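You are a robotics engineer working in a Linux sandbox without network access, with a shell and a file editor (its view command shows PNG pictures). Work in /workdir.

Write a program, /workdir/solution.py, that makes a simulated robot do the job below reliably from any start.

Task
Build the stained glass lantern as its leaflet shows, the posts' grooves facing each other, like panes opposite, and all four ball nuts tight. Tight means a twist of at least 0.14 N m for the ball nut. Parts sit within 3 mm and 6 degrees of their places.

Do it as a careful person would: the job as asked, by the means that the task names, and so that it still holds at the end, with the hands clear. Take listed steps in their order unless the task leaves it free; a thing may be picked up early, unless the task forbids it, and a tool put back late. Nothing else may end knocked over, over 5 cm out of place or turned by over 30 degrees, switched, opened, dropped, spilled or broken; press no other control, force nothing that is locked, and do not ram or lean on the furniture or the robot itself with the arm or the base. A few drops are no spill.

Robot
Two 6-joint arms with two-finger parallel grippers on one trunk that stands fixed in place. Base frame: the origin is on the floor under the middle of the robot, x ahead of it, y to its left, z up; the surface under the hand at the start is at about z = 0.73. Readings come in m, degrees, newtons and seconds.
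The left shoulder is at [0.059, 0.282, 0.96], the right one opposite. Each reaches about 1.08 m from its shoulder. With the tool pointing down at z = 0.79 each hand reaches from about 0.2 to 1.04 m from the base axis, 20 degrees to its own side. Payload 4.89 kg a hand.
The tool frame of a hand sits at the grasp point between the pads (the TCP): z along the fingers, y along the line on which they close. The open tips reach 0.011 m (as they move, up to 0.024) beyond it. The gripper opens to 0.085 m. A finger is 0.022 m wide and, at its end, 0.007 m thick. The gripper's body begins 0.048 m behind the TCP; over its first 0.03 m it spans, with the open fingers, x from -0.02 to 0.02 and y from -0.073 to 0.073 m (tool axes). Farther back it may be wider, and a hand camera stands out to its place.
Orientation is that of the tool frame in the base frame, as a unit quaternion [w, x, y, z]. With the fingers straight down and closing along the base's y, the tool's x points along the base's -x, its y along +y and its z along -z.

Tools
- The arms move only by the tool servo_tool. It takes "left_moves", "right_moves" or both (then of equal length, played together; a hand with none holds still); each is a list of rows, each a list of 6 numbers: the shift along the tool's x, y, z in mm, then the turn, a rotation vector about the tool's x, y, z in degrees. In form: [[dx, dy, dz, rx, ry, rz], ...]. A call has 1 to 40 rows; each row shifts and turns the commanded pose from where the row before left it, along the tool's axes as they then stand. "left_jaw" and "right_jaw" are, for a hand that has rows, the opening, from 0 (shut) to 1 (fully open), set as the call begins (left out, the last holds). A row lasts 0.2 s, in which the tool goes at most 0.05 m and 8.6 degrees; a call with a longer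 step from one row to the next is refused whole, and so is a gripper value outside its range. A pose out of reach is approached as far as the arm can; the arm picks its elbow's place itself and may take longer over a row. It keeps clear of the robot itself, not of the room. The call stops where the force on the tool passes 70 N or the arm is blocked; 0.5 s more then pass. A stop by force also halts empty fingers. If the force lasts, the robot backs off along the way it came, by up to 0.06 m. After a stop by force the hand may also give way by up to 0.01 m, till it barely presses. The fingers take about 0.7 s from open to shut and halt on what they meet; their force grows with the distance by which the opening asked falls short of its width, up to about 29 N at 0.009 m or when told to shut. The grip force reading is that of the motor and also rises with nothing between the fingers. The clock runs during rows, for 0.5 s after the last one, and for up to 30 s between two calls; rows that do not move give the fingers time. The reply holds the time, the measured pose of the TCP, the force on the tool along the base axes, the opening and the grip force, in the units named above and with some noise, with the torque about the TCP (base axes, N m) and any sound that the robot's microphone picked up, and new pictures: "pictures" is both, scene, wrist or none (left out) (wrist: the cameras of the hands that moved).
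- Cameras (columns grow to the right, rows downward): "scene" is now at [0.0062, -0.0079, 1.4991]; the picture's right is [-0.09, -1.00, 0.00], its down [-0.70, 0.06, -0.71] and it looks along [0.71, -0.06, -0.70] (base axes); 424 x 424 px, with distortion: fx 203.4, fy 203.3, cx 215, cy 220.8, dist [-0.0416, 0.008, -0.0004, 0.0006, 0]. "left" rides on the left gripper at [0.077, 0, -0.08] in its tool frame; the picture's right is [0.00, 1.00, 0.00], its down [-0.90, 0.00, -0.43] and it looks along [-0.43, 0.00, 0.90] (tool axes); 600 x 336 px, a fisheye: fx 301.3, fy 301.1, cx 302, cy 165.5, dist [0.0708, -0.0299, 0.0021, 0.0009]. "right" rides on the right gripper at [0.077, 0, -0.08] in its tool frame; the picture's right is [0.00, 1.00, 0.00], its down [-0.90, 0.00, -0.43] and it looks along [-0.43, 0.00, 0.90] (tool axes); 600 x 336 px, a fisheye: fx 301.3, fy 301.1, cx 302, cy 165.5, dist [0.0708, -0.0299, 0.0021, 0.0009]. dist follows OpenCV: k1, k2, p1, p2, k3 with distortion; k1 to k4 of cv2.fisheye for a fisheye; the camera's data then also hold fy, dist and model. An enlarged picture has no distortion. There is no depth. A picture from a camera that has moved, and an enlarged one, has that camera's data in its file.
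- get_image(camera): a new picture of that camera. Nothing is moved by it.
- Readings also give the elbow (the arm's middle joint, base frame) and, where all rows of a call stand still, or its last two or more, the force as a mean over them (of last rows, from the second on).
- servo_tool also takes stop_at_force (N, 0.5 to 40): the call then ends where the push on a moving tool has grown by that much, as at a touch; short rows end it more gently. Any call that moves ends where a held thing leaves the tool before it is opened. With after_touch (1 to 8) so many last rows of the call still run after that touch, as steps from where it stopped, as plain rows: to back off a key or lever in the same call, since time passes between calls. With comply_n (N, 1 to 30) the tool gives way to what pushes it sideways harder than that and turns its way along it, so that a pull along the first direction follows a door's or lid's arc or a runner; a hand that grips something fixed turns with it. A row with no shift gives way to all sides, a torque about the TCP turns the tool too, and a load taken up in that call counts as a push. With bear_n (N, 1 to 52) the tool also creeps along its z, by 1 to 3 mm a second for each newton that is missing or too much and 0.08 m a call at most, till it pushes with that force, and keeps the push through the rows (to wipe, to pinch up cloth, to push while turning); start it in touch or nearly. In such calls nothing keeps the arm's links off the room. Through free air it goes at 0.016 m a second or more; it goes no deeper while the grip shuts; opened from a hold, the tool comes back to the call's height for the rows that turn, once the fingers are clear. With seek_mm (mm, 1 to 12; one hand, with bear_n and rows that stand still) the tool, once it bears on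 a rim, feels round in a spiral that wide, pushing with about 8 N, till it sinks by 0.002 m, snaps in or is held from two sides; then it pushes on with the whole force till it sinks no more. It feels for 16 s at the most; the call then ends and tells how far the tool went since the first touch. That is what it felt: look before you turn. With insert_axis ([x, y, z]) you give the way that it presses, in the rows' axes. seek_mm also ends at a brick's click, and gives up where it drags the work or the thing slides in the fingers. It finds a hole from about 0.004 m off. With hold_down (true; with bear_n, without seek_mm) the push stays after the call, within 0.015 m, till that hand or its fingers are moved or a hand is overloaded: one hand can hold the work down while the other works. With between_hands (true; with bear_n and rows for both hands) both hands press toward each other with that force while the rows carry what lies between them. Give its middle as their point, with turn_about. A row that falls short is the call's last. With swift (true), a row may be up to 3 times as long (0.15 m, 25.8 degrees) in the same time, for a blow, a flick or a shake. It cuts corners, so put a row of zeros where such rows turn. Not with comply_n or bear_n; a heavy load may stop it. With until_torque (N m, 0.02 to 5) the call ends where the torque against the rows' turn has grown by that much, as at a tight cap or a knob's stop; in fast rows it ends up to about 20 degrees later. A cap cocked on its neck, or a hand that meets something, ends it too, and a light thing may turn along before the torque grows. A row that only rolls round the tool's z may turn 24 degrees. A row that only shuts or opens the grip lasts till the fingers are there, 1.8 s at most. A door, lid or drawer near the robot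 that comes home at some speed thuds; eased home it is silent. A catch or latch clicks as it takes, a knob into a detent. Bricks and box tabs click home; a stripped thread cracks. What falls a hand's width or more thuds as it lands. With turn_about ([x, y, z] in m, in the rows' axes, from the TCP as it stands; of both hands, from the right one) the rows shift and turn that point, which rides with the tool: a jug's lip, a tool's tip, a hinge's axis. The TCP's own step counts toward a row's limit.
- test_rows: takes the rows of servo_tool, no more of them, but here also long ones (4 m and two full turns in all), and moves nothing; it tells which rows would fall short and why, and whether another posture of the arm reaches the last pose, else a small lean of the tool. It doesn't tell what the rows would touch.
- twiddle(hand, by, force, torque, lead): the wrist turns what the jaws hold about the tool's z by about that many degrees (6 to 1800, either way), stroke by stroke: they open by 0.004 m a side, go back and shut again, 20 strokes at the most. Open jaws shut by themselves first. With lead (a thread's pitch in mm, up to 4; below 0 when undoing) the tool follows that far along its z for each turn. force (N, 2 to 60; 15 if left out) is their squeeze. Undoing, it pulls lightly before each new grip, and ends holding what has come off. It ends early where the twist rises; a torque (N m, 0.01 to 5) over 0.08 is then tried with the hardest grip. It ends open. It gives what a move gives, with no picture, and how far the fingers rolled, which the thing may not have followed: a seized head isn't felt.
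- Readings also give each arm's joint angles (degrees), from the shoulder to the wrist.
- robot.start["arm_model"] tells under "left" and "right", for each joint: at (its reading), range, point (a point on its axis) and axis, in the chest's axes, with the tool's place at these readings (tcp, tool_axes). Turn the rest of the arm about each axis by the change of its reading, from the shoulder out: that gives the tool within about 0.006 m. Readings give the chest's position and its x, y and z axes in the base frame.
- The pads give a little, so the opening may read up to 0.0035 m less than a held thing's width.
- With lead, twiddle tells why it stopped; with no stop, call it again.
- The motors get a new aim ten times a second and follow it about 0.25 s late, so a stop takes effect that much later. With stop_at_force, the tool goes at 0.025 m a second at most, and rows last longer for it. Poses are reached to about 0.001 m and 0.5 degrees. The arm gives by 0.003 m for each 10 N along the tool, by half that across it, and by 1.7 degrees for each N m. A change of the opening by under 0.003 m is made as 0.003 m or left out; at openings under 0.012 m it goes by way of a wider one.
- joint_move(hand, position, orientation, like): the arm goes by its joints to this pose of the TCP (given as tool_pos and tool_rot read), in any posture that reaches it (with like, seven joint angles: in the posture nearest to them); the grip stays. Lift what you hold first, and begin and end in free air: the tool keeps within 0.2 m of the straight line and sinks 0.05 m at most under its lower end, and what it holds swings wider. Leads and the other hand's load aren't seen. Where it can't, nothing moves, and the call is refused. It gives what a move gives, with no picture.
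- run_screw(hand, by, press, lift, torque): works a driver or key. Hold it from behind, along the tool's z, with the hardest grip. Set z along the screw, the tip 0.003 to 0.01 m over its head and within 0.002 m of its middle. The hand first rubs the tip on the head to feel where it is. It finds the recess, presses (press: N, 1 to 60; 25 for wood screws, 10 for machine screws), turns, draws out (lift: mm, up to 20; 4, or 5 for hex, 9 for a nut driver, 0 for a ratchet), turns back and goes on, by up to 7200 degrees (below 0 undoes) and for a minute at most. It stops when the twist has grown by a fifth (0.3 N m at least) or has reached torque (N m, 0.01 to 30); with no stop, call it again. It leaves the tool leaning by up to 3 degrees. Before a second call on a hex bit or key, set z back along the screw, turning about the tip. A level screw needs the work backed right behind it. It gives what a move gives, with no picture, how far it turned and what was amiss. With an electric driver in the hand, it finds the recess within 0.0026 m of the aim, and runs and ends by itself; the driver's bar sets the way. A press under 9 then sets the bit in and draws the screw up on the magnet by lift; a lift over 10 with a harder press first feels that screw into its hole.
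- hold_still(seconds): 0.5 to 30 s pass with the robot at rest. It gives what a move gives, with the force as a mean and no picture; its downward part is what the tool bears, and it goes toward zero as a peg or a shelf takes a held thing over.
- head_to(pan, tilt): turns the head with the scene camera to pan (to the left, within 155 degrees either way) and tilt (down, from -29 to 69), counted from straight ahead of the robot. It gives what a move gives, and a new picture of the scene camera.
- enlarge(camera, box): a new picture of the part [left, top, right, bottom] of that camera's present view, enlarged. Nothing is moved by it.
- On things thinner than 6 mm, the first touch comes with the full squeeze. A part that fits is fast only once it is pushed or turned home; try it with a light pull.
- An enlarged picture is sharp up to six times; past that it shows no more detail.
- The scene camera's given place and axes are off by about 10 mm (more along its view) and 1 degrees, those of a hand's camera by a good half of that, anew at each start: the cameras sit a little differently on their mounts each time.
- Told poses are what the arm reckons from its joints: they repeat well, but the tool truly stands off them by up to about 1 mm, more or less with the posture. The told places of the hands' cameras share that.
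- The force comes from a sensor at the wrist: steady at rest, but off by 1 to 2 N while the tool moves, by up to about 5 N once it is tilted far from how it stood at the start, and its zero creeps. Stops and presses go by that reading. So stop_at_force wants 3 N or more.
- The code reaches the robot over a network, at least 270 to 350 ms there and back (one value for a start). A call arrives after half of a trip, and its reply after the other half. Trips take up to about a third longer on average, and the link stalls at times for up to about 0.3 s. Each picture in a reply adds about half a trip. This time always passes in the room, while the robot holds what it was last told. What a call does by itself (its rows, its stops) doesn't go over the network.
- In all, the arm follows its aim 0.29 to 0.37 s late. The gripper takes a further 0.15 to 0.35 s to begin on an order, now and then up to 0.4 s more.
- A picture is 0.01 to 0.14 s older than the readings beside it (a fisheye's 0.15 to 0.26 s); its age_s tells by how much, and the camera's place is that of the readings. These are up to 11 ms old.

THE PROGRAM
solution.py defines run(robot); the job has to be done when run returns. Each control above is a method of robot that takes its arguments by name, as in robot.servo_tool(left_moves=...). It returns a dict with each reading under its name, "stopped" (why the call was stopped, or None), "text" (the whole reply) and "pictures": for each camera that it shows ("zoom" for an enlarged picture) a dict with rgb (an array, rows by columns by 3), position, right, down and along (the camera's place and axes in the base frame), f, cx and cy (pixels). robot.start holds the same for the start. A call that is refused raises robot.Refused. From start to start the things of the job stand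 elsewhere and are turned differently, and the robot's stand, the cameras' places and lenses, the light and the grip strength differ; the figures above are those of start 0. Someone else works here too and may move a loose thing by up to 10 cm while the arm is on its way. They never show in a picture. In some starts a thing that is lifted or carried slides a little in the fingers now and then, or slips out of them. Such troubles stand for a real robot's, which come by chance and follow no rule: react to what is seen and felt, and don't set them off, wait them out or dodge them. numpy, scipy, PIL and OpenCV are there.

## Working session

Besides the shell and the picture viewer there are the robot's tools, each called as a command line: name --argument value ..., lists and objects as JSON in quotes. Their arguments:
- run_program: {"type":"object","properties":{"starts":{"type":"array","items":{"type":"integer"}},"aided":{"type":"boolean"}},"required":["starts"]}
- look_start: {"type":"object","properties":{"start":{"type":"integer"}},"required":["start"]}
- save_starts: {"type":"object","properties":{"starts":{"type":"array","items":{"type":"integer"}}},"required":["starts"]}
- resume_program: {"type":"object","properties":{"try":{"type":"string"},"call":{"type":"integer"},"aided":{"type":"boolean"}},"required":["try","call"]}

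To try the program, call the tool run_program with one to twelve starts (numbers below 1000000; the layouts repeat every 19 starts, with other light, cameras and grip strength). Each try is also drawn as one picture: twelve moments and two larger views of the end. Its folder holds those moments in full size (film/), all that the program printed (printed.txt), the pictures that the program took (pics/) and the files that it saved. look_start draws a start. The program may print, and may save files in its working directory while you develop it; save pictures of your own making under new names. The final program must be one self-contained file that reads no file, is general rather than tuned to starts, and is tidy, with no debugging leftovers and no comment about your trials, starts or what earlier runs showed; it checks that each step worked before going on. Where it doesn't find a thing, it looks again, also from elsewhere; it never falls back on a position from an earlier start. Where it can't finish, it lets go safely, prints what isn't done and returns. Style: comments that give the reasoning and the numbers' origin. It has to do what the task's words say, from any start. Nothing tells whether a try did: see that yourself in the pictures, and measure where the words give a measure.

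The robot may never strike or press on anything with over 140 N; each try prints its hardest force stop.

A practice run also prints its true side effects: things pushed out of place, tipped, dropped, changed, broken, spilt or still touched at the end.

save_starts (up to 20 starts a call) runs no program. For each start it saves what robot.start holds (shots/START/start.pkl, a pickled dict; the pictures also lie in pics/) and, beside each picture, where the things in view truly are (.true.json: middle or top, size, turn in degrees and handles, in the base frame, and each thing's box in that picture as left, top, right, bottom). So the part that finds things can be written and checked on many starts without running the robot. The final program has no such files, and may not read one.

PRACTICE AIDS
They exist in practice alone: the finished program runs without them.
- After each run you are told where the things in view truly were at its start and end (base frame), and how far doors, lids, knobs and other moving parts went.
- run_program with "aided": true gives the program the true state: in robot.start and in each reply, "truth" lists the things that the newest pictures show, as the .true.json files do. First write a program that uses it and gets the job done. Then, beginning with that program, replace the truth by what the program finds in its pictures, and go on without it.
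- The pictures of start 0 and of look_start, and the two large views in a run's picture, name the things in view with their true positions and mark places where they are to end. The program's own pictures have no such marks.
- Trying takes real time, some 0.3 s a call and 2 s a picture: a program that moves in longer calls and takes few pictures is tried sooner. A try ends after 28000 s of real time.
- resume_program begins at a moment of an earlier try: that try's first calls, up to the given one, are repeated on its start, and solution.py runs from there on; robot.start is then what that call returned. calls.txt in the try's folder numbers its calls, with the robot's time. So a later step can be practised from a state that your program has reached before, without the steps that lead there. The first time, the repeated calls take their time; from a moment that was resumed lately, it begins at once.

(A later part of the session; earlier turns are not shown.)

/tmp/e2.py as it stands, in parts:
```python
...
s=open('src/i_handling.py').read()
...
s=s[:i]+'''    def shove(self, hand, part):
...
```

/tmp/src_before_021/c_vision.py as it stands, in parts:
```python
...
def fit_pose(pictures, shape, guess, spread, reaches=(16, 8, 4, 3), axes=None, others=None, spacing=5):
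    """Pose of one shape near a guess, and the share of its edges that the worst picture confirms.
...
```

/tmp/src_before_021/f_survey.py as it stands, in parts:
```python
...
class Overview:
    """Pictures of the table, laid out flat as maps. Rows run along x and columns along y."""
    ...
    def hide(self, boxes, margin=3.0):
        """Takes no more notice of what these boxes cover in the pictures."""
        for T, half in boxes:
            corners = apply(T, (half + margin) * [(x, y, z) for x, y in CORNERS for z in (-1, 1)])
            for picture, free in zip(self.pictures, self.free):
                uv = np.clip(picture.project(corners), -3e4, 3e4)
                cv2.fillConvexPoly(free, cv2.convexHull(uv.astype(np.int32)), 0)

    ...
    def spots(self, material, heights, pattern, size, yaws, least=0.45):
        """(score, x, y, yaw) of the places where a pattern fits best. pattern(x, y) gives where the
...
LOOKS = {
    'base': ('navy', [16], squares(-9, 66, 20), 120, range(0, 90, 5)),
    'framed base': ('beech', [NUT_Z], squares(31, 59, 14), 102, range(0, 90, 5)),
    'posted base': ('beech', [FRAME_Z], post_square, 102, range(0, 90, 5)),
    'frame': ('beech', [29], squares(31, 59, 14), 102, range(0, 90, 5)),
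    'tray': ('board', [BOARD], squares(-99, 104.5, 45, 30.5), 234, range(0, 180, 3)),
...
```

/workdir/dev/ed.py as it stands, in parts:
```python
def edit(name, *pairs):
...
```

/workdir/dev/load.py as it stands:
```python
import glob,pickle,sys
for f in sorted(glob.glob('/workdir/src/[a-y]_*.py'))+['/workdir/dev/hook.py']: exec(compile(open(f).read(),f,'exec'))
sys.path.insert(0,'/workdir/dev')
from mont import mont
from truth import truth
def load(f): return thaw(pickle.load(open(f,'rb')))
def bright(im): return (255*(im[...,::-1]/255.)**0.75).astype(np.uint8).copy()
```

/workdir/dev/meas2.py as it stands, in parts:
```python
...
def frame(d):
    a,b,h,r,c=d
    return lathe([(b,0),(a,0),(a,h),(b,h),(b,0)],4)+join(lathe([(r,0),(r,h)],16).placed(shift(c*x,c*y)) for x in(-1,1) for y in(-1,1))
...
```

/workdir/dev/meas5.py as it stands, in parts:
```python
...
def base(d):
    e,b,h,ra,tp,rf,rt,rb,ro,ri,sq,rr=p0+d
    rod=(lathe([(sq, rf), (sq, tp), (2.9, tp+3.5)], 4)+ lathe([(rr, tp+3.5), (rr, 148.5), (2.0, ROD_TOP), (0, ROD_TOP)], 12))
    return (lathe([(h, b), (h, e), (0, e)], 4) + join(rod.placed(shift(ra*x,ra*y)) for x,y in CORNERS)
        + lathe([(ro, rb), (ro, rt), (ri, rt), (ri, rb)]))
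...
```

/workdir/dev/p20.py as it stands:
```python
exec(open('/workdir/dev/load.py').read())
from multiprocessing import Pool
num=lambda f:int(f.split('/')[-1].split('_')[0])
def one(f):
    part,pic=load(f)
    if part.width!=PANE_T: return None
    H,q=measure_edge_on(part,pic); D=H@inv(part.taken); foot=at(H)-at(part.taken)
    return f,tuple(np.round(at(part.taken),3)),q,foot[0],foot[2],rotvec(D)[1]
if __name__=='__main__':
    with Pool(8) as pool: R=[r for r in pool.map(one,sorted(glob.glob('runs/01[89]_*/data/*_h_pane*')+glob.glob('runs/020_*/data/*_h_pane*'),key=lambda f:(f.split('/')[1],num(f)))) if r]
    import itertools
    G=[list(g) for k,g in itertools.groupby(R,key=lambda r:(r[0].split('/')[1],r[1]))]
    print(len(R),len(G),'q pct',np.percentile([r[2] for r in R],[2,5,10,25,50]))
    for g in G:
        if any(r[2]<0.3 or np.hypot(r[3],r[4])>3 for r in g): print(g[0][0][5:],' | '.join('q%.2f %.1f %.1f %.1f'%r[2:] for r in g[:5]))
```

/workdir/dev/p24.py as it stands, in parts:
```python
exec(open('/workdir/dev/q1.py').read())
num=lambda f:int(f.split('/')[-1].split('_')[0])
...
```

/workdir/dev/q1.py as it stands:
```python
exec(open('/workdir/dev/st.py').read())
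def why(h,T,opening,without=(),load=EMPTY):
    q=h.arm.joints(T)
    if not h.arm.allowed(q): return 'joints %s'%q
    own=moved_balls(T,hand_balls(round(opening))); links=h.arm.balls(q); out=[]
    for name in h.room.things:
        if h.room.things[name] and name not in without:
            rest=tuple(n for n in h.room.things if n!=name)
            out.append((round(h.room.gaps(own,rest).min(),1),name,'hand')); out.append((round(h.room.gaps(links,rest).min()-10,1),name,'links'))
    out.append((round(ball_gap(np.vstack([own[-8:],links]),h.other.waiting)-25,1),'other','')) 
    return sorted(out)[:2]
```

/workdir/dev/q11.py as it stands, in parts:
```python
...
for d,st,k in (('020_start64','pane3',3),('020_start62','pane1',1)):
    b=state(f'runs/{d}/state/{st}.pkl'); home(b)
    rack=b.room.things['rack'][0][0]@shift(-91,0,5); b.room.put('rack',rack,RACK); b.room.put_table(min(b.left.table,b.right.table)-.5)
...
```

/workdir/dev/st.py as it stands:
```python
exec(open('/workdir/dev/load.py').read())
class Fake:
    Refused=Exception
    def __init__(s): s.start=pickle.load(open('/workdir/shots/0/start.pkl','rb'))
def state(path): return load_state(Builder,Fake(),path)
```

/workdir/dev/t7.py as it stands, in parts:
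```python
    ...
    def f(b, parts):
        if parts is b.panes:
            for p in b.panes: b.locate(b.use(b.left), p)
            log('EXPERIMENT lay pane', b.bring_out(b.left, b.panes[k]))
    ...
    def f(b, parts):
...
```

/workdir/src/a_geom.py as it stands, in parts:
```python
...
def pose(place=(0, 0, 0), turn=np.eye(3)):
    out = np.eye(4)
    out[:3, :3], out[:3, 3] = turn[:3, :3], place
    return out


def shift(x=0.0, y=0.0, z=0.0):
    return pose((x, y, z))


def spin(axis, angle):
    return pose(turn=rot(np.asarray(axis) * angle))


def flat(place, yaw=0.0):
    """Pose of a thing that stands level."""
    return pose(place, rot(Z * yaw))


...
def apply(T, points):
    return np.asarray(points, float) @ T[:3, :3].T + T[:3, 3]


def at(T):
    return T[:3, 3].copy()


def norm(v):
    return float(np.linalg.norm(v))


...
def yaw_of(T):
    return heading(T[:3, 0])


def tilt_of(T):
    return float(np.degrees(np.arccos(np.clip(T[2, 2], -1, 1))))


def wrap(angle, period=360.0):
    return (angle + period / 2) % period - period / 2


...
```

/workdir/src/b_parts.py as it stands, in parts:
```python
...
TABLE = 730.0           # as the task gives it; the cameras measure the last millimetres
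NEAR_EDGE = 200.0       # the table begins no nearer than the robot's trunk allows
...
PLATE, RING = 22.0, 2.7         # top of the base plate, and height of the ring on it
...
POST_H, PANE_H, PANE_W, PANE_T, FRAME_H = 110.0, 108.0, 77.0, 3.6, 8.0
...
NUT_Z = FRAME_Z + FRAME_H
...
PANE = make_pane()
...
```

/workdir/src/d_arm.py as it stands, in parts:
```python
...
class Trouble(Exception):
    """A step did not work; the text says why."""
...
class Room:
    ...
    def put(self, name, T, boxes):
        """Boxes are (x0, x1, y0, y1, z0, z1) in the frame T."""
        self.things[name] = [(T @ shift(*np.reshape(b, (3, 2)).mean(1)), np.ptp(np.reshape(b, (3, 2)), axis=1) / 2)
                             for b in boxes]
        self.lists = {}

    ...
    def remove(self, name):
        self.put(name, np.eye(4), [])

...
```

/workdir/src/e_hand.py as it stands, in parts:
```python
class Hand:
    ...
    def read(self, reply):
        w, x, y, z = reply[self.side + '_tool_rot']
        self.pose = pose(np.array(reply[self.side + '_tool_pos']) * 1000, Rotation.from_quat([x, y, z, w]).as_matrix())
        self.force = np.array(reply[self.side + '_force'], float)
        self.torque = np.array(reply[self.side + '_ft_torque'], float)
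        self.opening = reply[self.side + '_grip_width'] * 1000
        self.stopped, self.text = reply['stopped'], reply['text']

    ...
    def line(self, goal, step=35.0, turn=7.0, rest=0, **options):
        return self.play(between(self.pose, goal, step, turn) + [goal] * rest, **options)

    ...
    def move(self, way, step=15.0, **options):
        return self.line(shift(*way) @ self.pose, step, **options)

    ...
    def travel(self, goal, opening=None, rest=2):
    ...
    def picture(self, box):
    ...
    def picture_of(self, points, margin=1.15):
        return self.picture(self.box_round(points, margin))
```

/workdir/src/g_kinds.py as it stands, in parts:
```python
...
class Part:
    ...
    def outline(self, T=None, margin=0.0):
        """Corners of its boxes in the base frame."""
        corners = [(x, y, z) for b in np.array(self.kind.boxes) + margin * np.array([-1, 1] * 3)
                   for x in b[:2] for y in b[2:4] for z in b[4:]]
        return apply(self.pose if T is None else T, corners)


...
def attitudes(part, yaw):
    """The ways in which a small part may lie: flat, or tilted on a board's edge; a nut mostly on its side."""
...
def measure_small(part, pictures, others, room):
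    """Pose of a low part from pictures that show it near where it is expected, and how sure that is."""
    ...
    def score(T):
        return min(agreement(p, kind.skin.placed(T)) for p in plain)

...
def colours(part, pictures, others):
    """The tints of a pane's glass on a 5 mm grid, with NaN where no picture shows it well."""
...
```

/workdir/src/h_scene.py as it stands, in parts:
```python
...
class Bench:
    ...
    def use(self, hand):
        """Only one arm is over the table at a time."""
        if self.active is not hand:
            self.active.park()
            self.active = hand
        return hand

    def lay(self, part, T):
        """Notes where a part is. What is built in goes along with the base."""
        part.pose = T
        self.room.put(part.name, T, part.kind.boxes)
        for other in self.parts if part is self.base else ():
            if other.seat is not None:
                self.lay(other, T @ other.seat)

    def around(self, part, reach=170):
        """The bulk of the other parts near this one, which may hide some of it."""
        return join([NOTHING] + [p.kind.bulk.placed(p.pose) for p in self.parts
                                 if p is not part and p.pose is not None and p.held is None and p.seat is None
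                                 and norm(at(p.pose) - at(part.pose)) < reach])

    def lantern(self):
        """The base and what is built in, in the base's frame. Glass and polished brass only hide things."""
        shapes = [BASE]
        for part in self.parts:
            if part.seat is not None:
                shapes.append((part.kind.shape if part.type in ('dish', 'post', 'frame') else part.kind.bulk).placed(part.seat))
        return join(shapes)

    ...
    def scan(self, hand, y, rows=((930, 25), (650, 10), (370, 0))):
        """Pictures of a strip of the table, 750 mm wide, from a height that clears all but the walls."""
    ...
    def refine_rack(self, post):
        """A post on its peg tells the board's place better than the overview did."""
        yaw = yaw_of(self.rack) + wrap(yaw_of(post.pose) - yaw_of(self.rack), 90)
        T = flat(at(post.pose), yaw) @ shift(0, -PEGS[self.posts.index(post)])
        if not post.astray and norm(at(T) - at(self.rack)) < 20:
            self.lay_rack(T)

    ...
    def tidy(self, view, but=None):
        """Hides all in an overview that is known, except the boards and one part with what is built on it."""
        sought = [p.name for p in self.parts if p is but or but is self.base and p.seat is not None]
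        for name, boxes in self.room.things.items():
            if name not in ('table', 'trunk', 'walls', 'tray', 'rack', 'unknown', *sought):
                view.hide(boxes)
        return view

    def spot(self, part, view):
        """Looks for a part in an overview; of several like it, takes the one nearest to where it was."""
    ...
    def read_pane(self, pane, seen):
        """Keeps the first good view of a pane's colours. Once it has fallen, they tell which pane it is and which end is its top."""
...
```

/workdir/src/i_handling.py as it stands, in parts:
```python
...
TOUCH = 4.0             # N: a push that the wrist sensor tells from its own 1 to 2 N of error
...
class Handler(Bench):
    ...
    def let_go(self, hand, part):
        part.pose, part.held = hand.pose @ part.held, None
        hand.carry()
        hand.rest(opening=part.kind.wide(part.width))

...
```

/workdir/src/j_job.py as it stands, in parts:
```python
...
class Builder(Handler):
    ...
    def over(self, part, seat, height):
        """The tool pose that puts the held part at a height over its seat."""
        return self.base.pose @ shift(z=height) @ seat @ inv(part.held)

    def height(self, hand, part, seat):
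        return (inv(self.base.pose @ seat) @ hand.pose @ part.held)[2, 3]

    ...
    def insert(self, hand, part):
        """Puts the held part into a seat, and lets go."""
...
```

```bash
cd /workdir; python3 - <<'EOF'
import sys; sys.path.insert(0,'dev'); from ed import edit
edit('g', "np.arange(-24, 16, step)", "np.arange(-34, 16, step)", "        score[steps < -12] = -1\n", "        score[steps < (-22 if sign < 0 else -12)] = -1\n",
("    J = np.array(slopes) ", "    pads = picture.tool @ pads\n"), '''    # Each mark is good to 0.3 mm and the pose at the grasp to 1 mm and 1 degree, unless the pane has slid out.
    J = np.array(slopes)
    for slide in (1, 10):
        x, z, turn = np.linalg.solve(J.T @ J + np.diag([0.3, 0.3 / slide, 0.3]) ** 2, J.T @ offsets)
        if z < 2:
            break
''')
EOF
sed -i "s#glob.glob('runs/01\[89\]_\*/data/\*_h_pane\*')+glob.glob('runs/020_\*/data/\*_h_pane\*')#glob.glob('runs/019_*/data/*_h_pane*')+glob.glob('runs/02*/data/*_h_pane*')#; s/if any(r\[2\]<0.3 or np.hypot(r\[3\],r\[4\])>3 for r in g)/if any(np.hypot(r[3],r[4])>3.5 for r in g)/; s/\[5:\],' | '/[5:].replace('_start','.').replace('\/data',''),' | '/" dev/p20.py; python3 dev/p20.py
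```

```text
363 160 q pct [0.12 0.14 0.17 0.28 0.42]
019.40/089_h_pane2.pkl q0.47 -0.2 0.4 -0.1 | q0.53 -0.4 5.1 -0.3
019.40/097_h_pane3.pkl q0.14 -8.9 3.3 -3.8 | q0.55 -0.3 -0.4 -0.5
020.46/099_h_pane2.pkl q0.33 -0.1 -0.6 -0.6 | q0.11 6.6 -3.9 2.7
020.59/087_h_pane1.pkl q0.17 -9.2 16.0 -0.7 | q0.26 0.2 -1.2 0.5
020.59/095_h_pane2.pkl q0.17 -6.9 2.5 -2.6 | q0.33 -0.3 1.3 0.1
020.59/103_h_pane3.pkl q0.13 -13.3 2.7 -5.1 | q0.11 -8.6 -7.0 -5.2
020.59/111_h_pane4.pkl q0.20 -13.5 3.2 -5.1 | q0.16 -12.1 4.7 -4.3
020.66/102_h_pane3.pkl q0.12 -14.3 5.5 -4.8
020.66/110_h_pane4.pkl q0.51 -14.4 4.9 -5.4 | q0.22 2.4 -1.2 0.7 | q0.16 -6.8 8.1 4.6 | q0.16 -7.0 8.0 4.4 | q0.10 -10.4 9.7 3.3
021.49/073_h_pane1.pkl q0.17 0.5 12.3 0.9 | q0.12 1.1 8.0 0.2 | q0.16 0.7 12.2 0.8 | q0.43 2.7 11.8 1.7 | q0.14 1.2 12.0 1.1
021.55/099_h_pane3.pkl q0.44 1.2 -3.6 0.5 | q0.23 -0.2 -3.1 -0.1 | q0.58 0.3 -3.5 0.0
022.51/097_h_pane4.pkl q0.12 -12.9 5.2 -5.5 | q0.17 -3.5 1.3 -2.0 | q0.23 0.4 -0.1 -0.4 | q0.32 0.7 -0.3 0.0
022.63/088_h_pane2.pkl q0.45 -0.7 0.1 0.2 | q0.17 -0.1 -4.8 -0.5 | q0.22 -0.7 -0.7 0.1
022.65/106_h_pane4.pkl q0.36 0.7 17.8 0.1 | q0.27 3.1 17.5 1.1 | q0.45 0.6 17.8 0.1 | q0.11 2.6 17.3 1.0 | q0.16 1.4 17.8 0.6
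022.65/116_h_pane4.pkl q0.14 0.6 -0.3 0.3 | q0.66 0.5 3.6 0.0 | q0.65 0.8 3.2 0.1
022.67/091_h_pane1.pkl q0.50 -0.7 12.4 0.2 | q0.52 -0.9 12.5 0.1 | q0.42 -0.4 12.0 0.3
022.70/083_h_pane2.pkl q0.12 -0.5 -0.2 -0.4 | q0.30 -0.7 5.6 -0.5 | q0.55 -0.3 5.4 -0.3
022.71/068_h_pane1.pkl q0.14 -6.0 1.1 -2.3 | q0.17 -2.0 -0.2 -0.8 | q0.44 -0.6 -0.5 -0.2
022.71/077_h_pane2.pkl q0.16 -1.8 6.0 0.3 | q0.18 -0.7 -0.8 -0.6 | q0.43 0.1 0.0 -0.0
022.73/093_h_pane4.pkl q0.67 -1.6 -0.9 -0.6 | q0.14 -0.4 -4.9 -0.5 | q0.29 -0.8 -1.8 0.0
022.74/085_h_pane2.pkl q0.12 -13.5 5.6 -5.0 | q0.48 -2.0 0.5 -0.7
022.74/101_h_pane4.pkl q0.12 -9.2 -0.0 -4.2 | q0.25 1.4 -3.6 0.3 | q0.12 0.3 -3.0 -0.3 | q0.51 0.1 -2.8 -0.1 | q0.44 0.1 -2.8 -0.1
```

```bash
cd /workdir; cat > /tmp/e6.py <<'EOF'
import sys; sys.path.insert(0,'dev'); from ed import edit
edit('d', "class Room:", '''class Blind(Trouble):
    """A hand has no place from which to look at something."""


class Room:''')
edit('e', "        raise Trouble(f'the {self.side} hand has no place to look from')", "        raise Blind(f'the {self.side} hand has no place to look from')")
edit('g', "        self.missed = []  ", "        self.tried = []         # places where it seemed to lie, since it was last measured\n        self.missed = []  ",
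('def measure_pane(', 'def colours('), '''def measure_pane(part, pictures, others):
    """A pane in its slot, where it leans to one side or the other. One that fell may stand on the rails against its neighbour."""
    def best(guesses):
        return max((fit_pose(pictures, PANE, part.pose @ T, (3, 3, 1, 2, 0.3, 2), (20, 10, 5, 3), part.pose, others)
                    for T in guesses), key=lambda r: r[1])
    found = best(shift(x, y) @ spin(X, lean) for lean in (-2, 2) for x in (-3, 3) for y in (-5, 0, 5))
    if found[1] > 0.65:
        return found
    return max(found, best(shift(0, y, z) @ spin(X, lean) for lean in (-26, -18, -10, 0, 10, 18, 26)
                           for y in (-10, -3, 3, 10) for z in (0, 14)), key=lambda r: r[1])


''')
edit('h', ("    def spot(self, part, view):", "    def read_pane("), '''    def spot(self, part, view, lift=0):
        """Looks for a part in an overview: on the table, or lifted by the lantern. Of several like it,
        it takes the one nearest to where it was; a place that has twice proved wrong is passed over."""
        looks = [look for look in LOOKS if look.endswith(part.type)]
        if part is self.base:           # what is built on it hides it more and more
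            looks = ['base'] + ['posted base'] * any(p.seat is not None for p in self.posts) + ['framed base'] * (self.frame.seat is not None)
        found = [(*s, look) for look in looks for s in view.spots(LOOKS[look][0], np.add(LOOKS[look][1], lift), *LOOKS[look][2:])
                 if NEAR_EDGE < s[1] < self.back and s[2] > self.side and sum(norm(s[1:3] - place) < 25 for place in part.tried) < 2
                 and (not lift or norm(s[1:3] - at(self.base.pose)[:2]) < 85)]
        found = [s for s in found if s[0] > 0.8 * max(found)[0]]
        if found:
            _, x, y, yaw, look = max(found) if part.pose is None else min(found, key=lambda s: norm(s[1:3] - at(part.pose)[:2]))
            part.tried.append(np.array([x, y]))
            if part is self.base or look == 'standing post':
                self.lay(part, flat((x, y, TABLE + lift), yaw if part.pose is None else yaw_of(part.pose) + wrap(yaw - yaw_of(part.pose), 90)))
            else:
                R = attitudes(part, yaw)[0]
                self.lay(part, pose((x, y, TABLE + lift + LOOKS[look][1][0]) - R @ part.kind.middle, R))
        return bool(found)

    def spot_near(self, hand, part, near, yaw):
        """Looks for a part round a place on the table, and on the lantern if that stands there."""
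        try:
            hand.look(near, 400, yaw, 12, 85)
        except Blind:
            return False
        pictures = [hand.picture([left, 0, left + 300, 300]) for left in (60, 240)]
        if self.spot(part, self.tidy(Overview(pictures, near, 260), part)):
            return True
        if part is self.base or norm(near - at(self.base.pose)) > 160:
            return False
        view = Overview(pictures, at(self.base.pose), 200)
        for other in self.parts:
            if other.seat is not None and other.type in ('nut', 'dish') and part.type == 'nut':
                view.hide(self.room.things[other.name])
        return any(self.spot(part, view, lift) for lift in ([PLATE], [NUT_Z - 10, PLATE])[self.posts[0].seat is not None])

    def search(self, hand, part, attempt=0):
        """Looks for a part round where it was last seen, then over the whole table from other places."""
        part.astray, part.lost = True, False
        if part.pose is not None:
            near = apply(part.pose, part.kind.middle) * [1, 1, 0] + Z * TABLE
            if any(self.spot_near(hand, part, near, yaw - 70 * attempt) for yaw in (0, 100)):
                return
        for y in (-280, -60, 160):
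            if self.spot(part, self.tidy(Overview(self.scan(hand, y, ((900, 20), (700, 0), (520, 0), (340, 0)))), part)):
                return
        part.tried = []
        raise Trouble(f'the {part.name} was not found')

    def measure(self, hand, part, attempt):
        """Measures a part in two close views, a quarter turn apart; says whether it is where it was expected."""
        tall = tilt_of(part.pose) < {'post': 10, 'pane': 45}.get(part.type, 0)
        target = apply(part.pose, part.kind.middle + Z * 35 * tall)
        distance = {'base': 330, 'frame': 240, 'post': 240, 'pane': 240}.get(part.type, 200) + 40 * part.astray
        yaw = (yaw_of(part.pose) if part.type == 'pane' else hand.yaw()) + 40 * attempt
        pictures, slant = [], 30 if part.type == 'nut' else 20       # from above, a nut's two ends look alike
        for yaws in ((yaw, yaw + 180), (yaw - 90, yaw + 90)):
            hand.look(target, distance, min(yaws, key=lambda a: abs(wrap(a - hand.yaw() / 2))), slant, 85,
                      (part.name,), [p.camera for p in pictures])
            pictures.append(hand.picture_of(part.outline(margin=22 if part.astray else 10)))
        others = self.around(part)
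        if part is self.base:
            T, quality = fit_pose(pictures, self.lantern(), part.pose, (10, 10, 1, 0.2, 0.2, 4), (60, 40, 24, 12, 6, 3),
                                  others=others, spacing=7)
        elif tall:
            T, quality = (measure_post if part.type == 'post' else measure_pane)(part, pictures, others)
        else:
            T, quality = measure_small(part, pictures, others, self.room)
        if quality < 0.5:
            return False
        self.lay(part, T)
        if part.type == 'post':
            self.refine_rack(part)
        part.tried = []
        return part.type != 'pane' or self.read_pane(part, colours(part, pictures, others))

    def locate(self, hand, part):
        """Finds a loose part and measures it. Where this hand cannot look, the other one does."""
        last, placed = part.pose, not part.lost
        try:
            for attempt in range(5):
                if part.pose is None or part.lost or attempt > (part.type == 'pane'):
                    self.search(self.use(hand), part, attempt // 2)
                for eye in (hand, hand.other):
                    with suppress(Blind):
                        if self.measure(self.use(eye), part, attempt):
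                            return self.use(hand)
                        break
            raise Trouble(f'the {part.name} was not recognised')
        except Trouble:         # the next search is to begin where this one did
            part.pose = last
            self.room.put(part.name, last, part.kind.boxes if placed and last is not None else [])
            raise

''')
edit('a', "from copy import copy", "from contextlib import suppress\nfrom copy import copy")
edit('i', "            seen.append((held, quality))\n", "            seen.append((held, quality + 0.3 * (abs(held[0, 3] - part.held[0, 3]) < 3)))        # straight down is the likely way\n",
('''        hand.travel(shift(z=25) @ T)
        if not hand.move((0, 0, -20)''', "        self.let_go(hand, part)\n        hand.line(hand.pose @ shift(z=-45), 10)"), '''        hand.travel(shift(z=25) @ T)
        for aside in (1.5, -3, 4.5, -6, 7.5, -9) * (part.width == PANE_T):      # a pane feels for the gap between its rails
            if not hand.move((0, 0, T[2, 3] + 7 - hand.pose[2, 3]), 0.7, stop_at_force=3):
                break
            hand.move(4 * Z)
            hand.move(aside * T[:3, 1], rest=2)
        if not hand.move((0, 0, T[2, 3] + 5 - hand.pose[2, 3]), 3, stop_at_force=TOUCH):
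            hand.move((0, 0, -8), 0.5, stop_at_force=3)
''')
edit('j', "        raise Trouble(f'the {part.name} sticks on its way down')", '''        # A long part that has slid unseen is home that much sooner; the pictures will tell.
        if self.height(hand, part, seat) > {'pane': 22, 'post': 8}.get(part.type, 0):
            raise Trouble(f'the {part.name} sticks on its way down')''',
'''    def attempt(self, part):
        """One try at building a part in."""
''', '''    def attempt(self, part, again):
        """One try at building a part in. A pane is hard to set down, so it gets a second try in the same grip."""
        if again and part.held is not None and part.width == PANE_T and self.active.opening > 2:
            return self.insert(self.active, part)
''', "                self.attempt(part)\n", "                self.attempt(part, failures[part] % 2)\n")
EOF
python3 /tmp/e6.py; cat > dev/q14.py <<'EOF'
exec(open('/workdir/dev/q1.py').read())
num=lambda f:int(f.split('/')[-1].split('_')[0])
for d,st,name,n in (('022_start69','survey','dish',(0,1,4,5)),('022_start67','survey','dish',(0,1)),('022_start72','pane2','pane 3',(0,1,2)),('022_start73','nut3','nut 4',(0,1)),('021_start49','pane4','frame',(0,1)),('022_start75','pane3','pane 4',(0,1))):
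    b=state(f'runs/{d}/state/{st}.pkl'); p=[q for q in b.parts if q.name==name][0]
    for q in b.parts: q.tried=[]
    fs=sorted(glob.glob(f'runs/{d}/data/*_spot_{name.replace(" ","")}.pkl'),key=num)
    for k in n:
        part,P,*_=load(fs[k]); P=P[:2]; h=b.left; p.pose=b.base.pose; p.tried=[]
        h.look=lambda *a:0; it=iter(P); h.picture=lambda box:next(it); b.room.remove(p.name)
        r=b.spot_near(h,p,at(b.base.pose),0)
        print(d,k,name,r and apply(p.pose,p.kind.middle).round())
EOF
python3 dev/q14.py
```

```text
022_start69 0 dish [ 548. -222.  764.]
022_start69 1 dish [ 548. -220.  764.]
022_start69 4 dish [ 554. -194.  764.]
022_start69 5 dish [ 552. -194.  764.]
022_start67 0 dish [703. -20. 764.]
022_start67 1 dish [705. -22. 764.]
022_start72 0 pane 3 [761. -17. 868.]
022_start72 1 pane 3 [769. -23. 868.]
022_start72 2 pane 3 False
022_start73 0 nut 4 [463. -68. 873.]
022_start73 1 nut 4 [459. -60. 873.]
021_start49 0 frame [743. -15. 889.]
021_start49 1 frame False
022_start75 0 pane 4 [594. -52. 868.]
022_start75 1 pane 4 [598. -20. 868.]
```

```bash
cd /workdir && ls src dev runs | head -120 && wc -l src/*.py && cat dev/hook.py && cat dev/t7.py && cat dev/build.sh
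```

```text
dev:
_res.py
build.sh
d1.py
d2.py
ed.py
fit0.py
grip.py
hook.py
lg.sh
lib0.py
load.py
m1.py
meas1.py
meas2.py
meas3.py
meas4.py
meas5.py
mont.py
n1.py
n10.py
n2.py
n3.py
n4.py
n5.py
n6.py
n7.py
n8.py
n9.py
p1.py
p2.py
p20.py
p21.py
p22.py
p23.py
p24.py
p3.py
q1.py
q10.py
q11.py
q12.py
q13.py
q14.py
q2.py
q5.py
q6.py
q7.py
q8.py
q9.py
res.sh
room.py
showlog.py
st.py
t1.py
t2.py
t3.py
t4.py
t5.py
t6.py
t7.py
truth.py
v1.py
v2.py
v3.py
v4.py
v5.py
v6.py
v7.py

runs:
002_start0
003_start0
004_start0
005_start0
006_start0
007_start0
008_start13
008_start3
009_start1
009_start12
009_start15
009_start17
009_start18
009_start2
009_start4
009_start6
009_start7
009_start9
010_start9
011_start9
012_start0
013_start0
014_start1
014_start2
015_start0
015_start1
015_start2
016_start0
016_start2
016_start3
017_start0
018_start19
018_start22
018_start24
018_start27
018_start29
018_start30
018_start33
018_start35
019_start38
019_start39
019_start40
019_start41
019_start42
019_start44
019_start46
019_start48
019_start52
019_start54
020_start42
   156 src/a_geom.py
    96 src/b_parts.py
   145 src/c_vision.py
   117 src/d_arm.py
   221 src/e_hand.py
   167 src/f_survey.py
   342 src/g_kinds.py
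   279 src/h_scene.py
   288 src/i_handling.py
   410 src/j_job.py
    19 src/k_run.py
  2240 total


# ================================================================ development only
import pickle, os, time as _time, sys
np.set_printoptions(precision=2, suppress=True, linewidth=170)
_N = [0]; _LOG = []
def log(*a):
    with open('log.txt', 'a') as f: print(*a, file=f)
def overlay(pic, shape):
    im = (255 * (pic.rgb[..., ::-1] / 255.) ** 0.75).astype(np.uint8).copy()
    uv = edge_points(pic, (shape + pic.cover()).placed(inv(pic.camera)), 5)[3]
    for u, v in uv: cv2.circle(im, (int(round(u * 8)), int(round(v * 8))), 6, (255, 0, 255), -1, cv2.LINE_AA, 3)
    return im
def show(tag, pictures, shape):
    os.makedirs('ov', exist_ok=True)
    for p in pictures:
        cv2.imwrite('ov/%03d_%s.jpg' % (_N[0], tag.replace(' ', '')), overlay(p, shape), [cv2.IMWRITE_JPEG_QUALITY, 88]); _N[0] += 1
def pp(T): return '%s yaw %.2f tilt %.2f' % (at(T), yaw_of(T), tilt_of(T))
class HandStub:
    def __init__(s, h): s.mount, s.wood, s.side, s.table = h.mount, h.wood, h.side, h.table
def _getstate(p):
    d = dict(p.__dict__); d.pop('logs'); d['rgb'] = cv2.imencode('.jpg', p.rgb, [cv2.IMWRITE_JPEG_QUALITY, 98, cv2.IMWRITE_JPEG_SAMPLING_FACTOR, cv2.IMWRITE_JPEG_SAMPLING_FACTOR_444])[1]; d['hand'] = HandStub(p.hand); return d
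def _setstate(p, d):
    p.plain = False; p.__dict__.update(d); p.rgb = cv2.imdecode(p.rgb, 1); p.logs = np.log(cv2.GaussianBlur(p.rgb.astype(np.float32), (0, 0), 0.8) + 25)
def freeze(o):
    """plain data, so that it can be loaded outside of this module"""
    if isinstance(o, Picture): d = _getstate(o); d['hand'] = d['hand'].__dict__; d['own'] = o.own.__dict__; return ('Picture', d)
    if isinstance(o, Shape): return ('Shape', o.__dict__)
    if isinstance(o, Part): return ('Part', {k: v for k, v in o.__dict__.items() if k != 'kind'})
    if isinstance(o, (list, tuple)): return ('list', [freeze(x) for x in o])
    return ('raw', o)
def thaw(t):
    k, d = t
    if k == 'Picture':
        p = Picture.__new__(Picture); h = HandStub.__new__(HandStub); h.__dict__.update(d['hand']); _setstate(p, dict(d, hand=h, own=Shape(**d['own']) if 'own' in d else finger_cover(d['opening']))); return p
    if k == 'Shape': return Shape(**d)
    if k == 'Part': p = Part(d['type'], d['name']); p.__dict__.update(d); return p
    return [thaw(x) for x in d] if k == 'list' else d
def dump(tag, *things):
    os.makedirs('data', exist_ok=True); _LOG.append(tag)
    pickle.dump(freeze(things), open('data/%03d_%s.pkl' % (len(_LOG), tag.replace(' ', '')), 'wb'))
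def _wrap_measure(name):
    f = globals()[name]
    def g(part, pictures, others, *room):
        dump('m_' + part.name, part, pictures, others, *[r.things for r in room]); t = _time.time()
        T, q = f(part, pictures, others, *room)
        log('measure', part.name, pp(T), 'q %.2f' % q, 'moved', at(T) - at(part.pose), '%.1fs' % (_time.time() - t)); show(part.name, pictures, part.kind.shape.placed(T))
        return T, q
    globals()[name] = g
def install():
    for n in ('measure_small', 'measure_post', 'measure_pane'): _wrap_measure(n)
    f0 = fit
    def g(pictures, scene, spread, reaches, start=None, spacing=5):
        x, q = f0(pictures, scene, spread, reaches, start, spacing)
        if len(spread) >= 12: log('calib', x, q); dump('calib', pictures, _B[0].base.pose)
        return x, q
    globals()['fit'] = g
    sp0 = Bench.spot
    def spot(self, part, view):
        r = sp0(self, part, view)
        if part.astray:
            log(' spot', part.name, r and pp(part.pose)); dump('spot_' + part.name, part, view.pictures, view.xs, view.ys, view.free)
            os.makedirs('ov', exist_ok=True)
            for p, fr in zip(view.pictures, view.free):
                im = overlay(p, part.kind.shape.placed(part.pose)) if r else p.rgb[..., ::-1].copy(); im[fr == 0] //= 2
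                cv2.imwrite('ov/%03d_spot.jpg' % _N[0], im); _N[0] += 1
        return r
    Bench.spot = spot
    s0 = Bench.scan
    def scan(self, *a):
        P = s0(self, *a); dump('scan', P); return P
    Bench.scan = scan
    i0 = Bench.__init__
    def init(self, robot): i0(self, robot); _B.append(self)
    Bench.__init__ = init
_B = []
def F(h): return 'F %s T %s open %.1f %s' % (h.force, h.torque * 1000, h.opening, h.stopped or '')
def install2():
    f0 = follow
    def g(part, picture, guess, spread, axes=None, others=None):
        T, q = f0(part, picture, guess, spread, axes, others)
        if axes is None:
            log(' follow', part.name, 'q %.2f' % q, at(T) - at(guess), rotvec(T @ inv(guess))); show('f_' + part.name, [picture], part.kind.shape.placed(T))
            dump('f_' + part.name, part, picture, guess, others)
        return T, q
    globals()['follow'] = g
    m0 = measure_held
    def mh(part, picture):
        dump('h_' + part.name, part, picture)
        H, q = m0(part, picture)
        log(' held', part.name, 'q %.2f' % q, at(H) - at(part.held), rotvec(H @ inv(part.held)), 'open %.1f' % picture.hand.opening); show('h_' + part.name, [picture], part.kind.shape.placed(picture.tool @ H))
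        return H, q
    globals()['measure_held'] = mh
    p0 = fit_pose
    def fp(pictures, shape, guess, *a, **k):
        T, q = p0(pictures, shape, guess, *a, **k)
        if _B and guess is _B[0].base.pose:
            log(' lantern', 'q %.2f' % q, at(T) - at(guess), rotvec(T @ inv(guess))); show('lantern', pictures, shape.placed(T)); dump('lantern', pictures, shape, guess)
        return T, q
    globals()['fit_pose'] = fp
    def trace(cls, name, fmt):
        f = getattr(cls, name)
        def g(self, *a, **k):
            try: r = f(self, *a, **k)
            except Trouble as t: log('!!', name, t); raise
            log(' ' + name, '#%d' % _C[0], fmt(self, r, *a)); return r
        setattr(cls, name, g)
    def off(b, h, p, s): D = inv(b.base.pose @ s) @ h.pose @ p.held; return '%s %s %s' % (at(D), rotvec(D), F(h))
    trace(Builder, 'sink', lambda b, r, h, p, s, z, *a: ('to %.1f ' % z + off(b, h, p, s)).split('stopped')[0] + ('' if r else 'STOP'))
    trace(Builder, 'aim', lambda b, r, h, p, s: off(b, h, p, s))
    trace(Handler, 'close_on', lambda b, r, h, p, G: '%s tool %s held %s %s' % (p.name, pp(h.pose), at(p.held) - at(inv(G.pose)), F(h)))
    trace(Handler, 'shove', lambda b, r, h, p: '%s %s %s' % (r, pp(p.pose), F(h)))
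    trace(Handler, 'lower', lambda b, r, h, p, T: '%s tool %s' % (pp(p.pose), pp(T)))
_C = [0]
class Counted:
    def __init__(s, r): s.r = r; s.start = r.start; s.Refused = r.Refused
    def __getattr__(s, n):
        f = getattr(s.r, n)
        def g(**k): _C[0] += 1; return f(**k)
        return g
def save_state(b, tag):
    os.makedirs('state', exist_ok=True)
    st = dict(calls=_C[0], things=b.room.things, active=b.active.side, parts=[freeze(p) for p in b.parts], pictures=freeze(b.overview.pictures),
              hands={h.side: {k: getattr(h, k) for k in ('mount', 'wood', 'table', 'slips', 'waiting', 'lens')} for h in (b.left, b.right)})
    pickle.dump(st, open('state/%s.pkl' % tag.replace(' ', ''), 'wb')); log('== state', tag, 'call', _C[0])
def load_state(cls, robot, path):
    st = pickle.load(open(path, 'rb')); s0 = pickle.load(open('/workdir/shots/%d/start.pkl' % (int(path.split('_start')[1].split('/')[0]) % 19), 'rb'))
    now = robot.start; robot.start = dict(s0, **{k: v for k, v in now.items() if k != 'pictures'}); b = cls(robot); _C[0] = st['calls']
    b.room.things, b.room.lists, b.active = st['things'], {}, getattr(b, st['active'])
    for p, f in zip(b.parts, st['parts']): p.__dict__.update(f[1])
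    for h in (b.left, b.right): h.__dict__.update(st['hands'][h.side]); h.waiting = h.__dict__.get('parked', h.waiting)
    P = thaw(st['pictures'])
    for p in P: p.hand = getattr(b, p.hand.side)
    b.overview = Overview(P); W = b.room.things['walls']; b.back = W[0][0][0, 3] - W[0][1][0] + 3; b.side = W[1][0][1, 3] + W[1][1][1] - 3
    return b

_run = run
def finish(b):
    try:
        if b.dish.seat is None: b.make_ready()
        for parts in ([b.dish],[b.light],b.posts,b.panes,[b.frame],b.nuts,[b.roof]): b.build_in([p for p in parts if p.seat is None])
        print('done')
    except Trouble as t: log('END',t); print(t)
    b.empty_hand(); b.active.park()
def run(robot):
    install(); install2(); S = int(os.getcwd().split('_start')[-1])
    s0 = Bench.survey
    def survey(b): s0(b); save_state(b, 'survey')
    Bench.survey = survey
    b0 = Builder.build_in
    def build_in(b, parts):
        if S in EXPERIMENTS: EXPERIMENTS[S](b, parts)
        b0(b, parts)
    Builder.build_in = build_in
    _run(Counted(robot))
def lay_pane(k):
    def f(b, parts):
        if parts is b.panes:
            for p in b.panes: b.locate(b.use(b.left), p)
            log('EXPERIMENT lay pane', b.bring_out(b.left, b.panes[k]))
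    return f
def drop(kind, k, share, up=0):
    """lets the k-th of a kind fall at a share of its way to the lantern"""
    def f(b, parts):
        if parts[0].type == kind:
            l0, done = b.line_up, []
            def line_up(hand, part):
                if part is parts[k] and not done:
                    done.append(1); seat = b.choose_seat(hand, part); poses = hand.route(b.over(part, seat, hover(part, seat)))
                    hand.play(poses[:max(int(len(poses) * share), 1)]); log('EXPERIMENT drop', pp(hand.pose @ part.held))
                    hand.rest(opening=part.width + 12); hand.rest(opening=0); raise Lost('dropped for a test')
                return l0(hand, part)
            b.line_up = line_up
    return f
EXPERIMENTS = {63: drop('pane', 0, 0.3), 65: drop('post', 2, 0.6), 67: drop('nut', 1, 0.85), 68: drop('light', 0, 0.6), 69: drop('dish', 0, 0.8), 70: drop('frame', 0, 0.6), 71: drop('roof', 0, 0.8), 72: drop('pane', 2, 0.85), 73: drop('nut', 3, 1.0), 74: drop('post', 3, 0.9), 75: drop('pane', 3, 0.45)}
#!/bin/bash
# usage: build.sh [extra files]  -> solution.py
cd /workdir; cat src/[a-y]_*.py "$@" > solution.py
```

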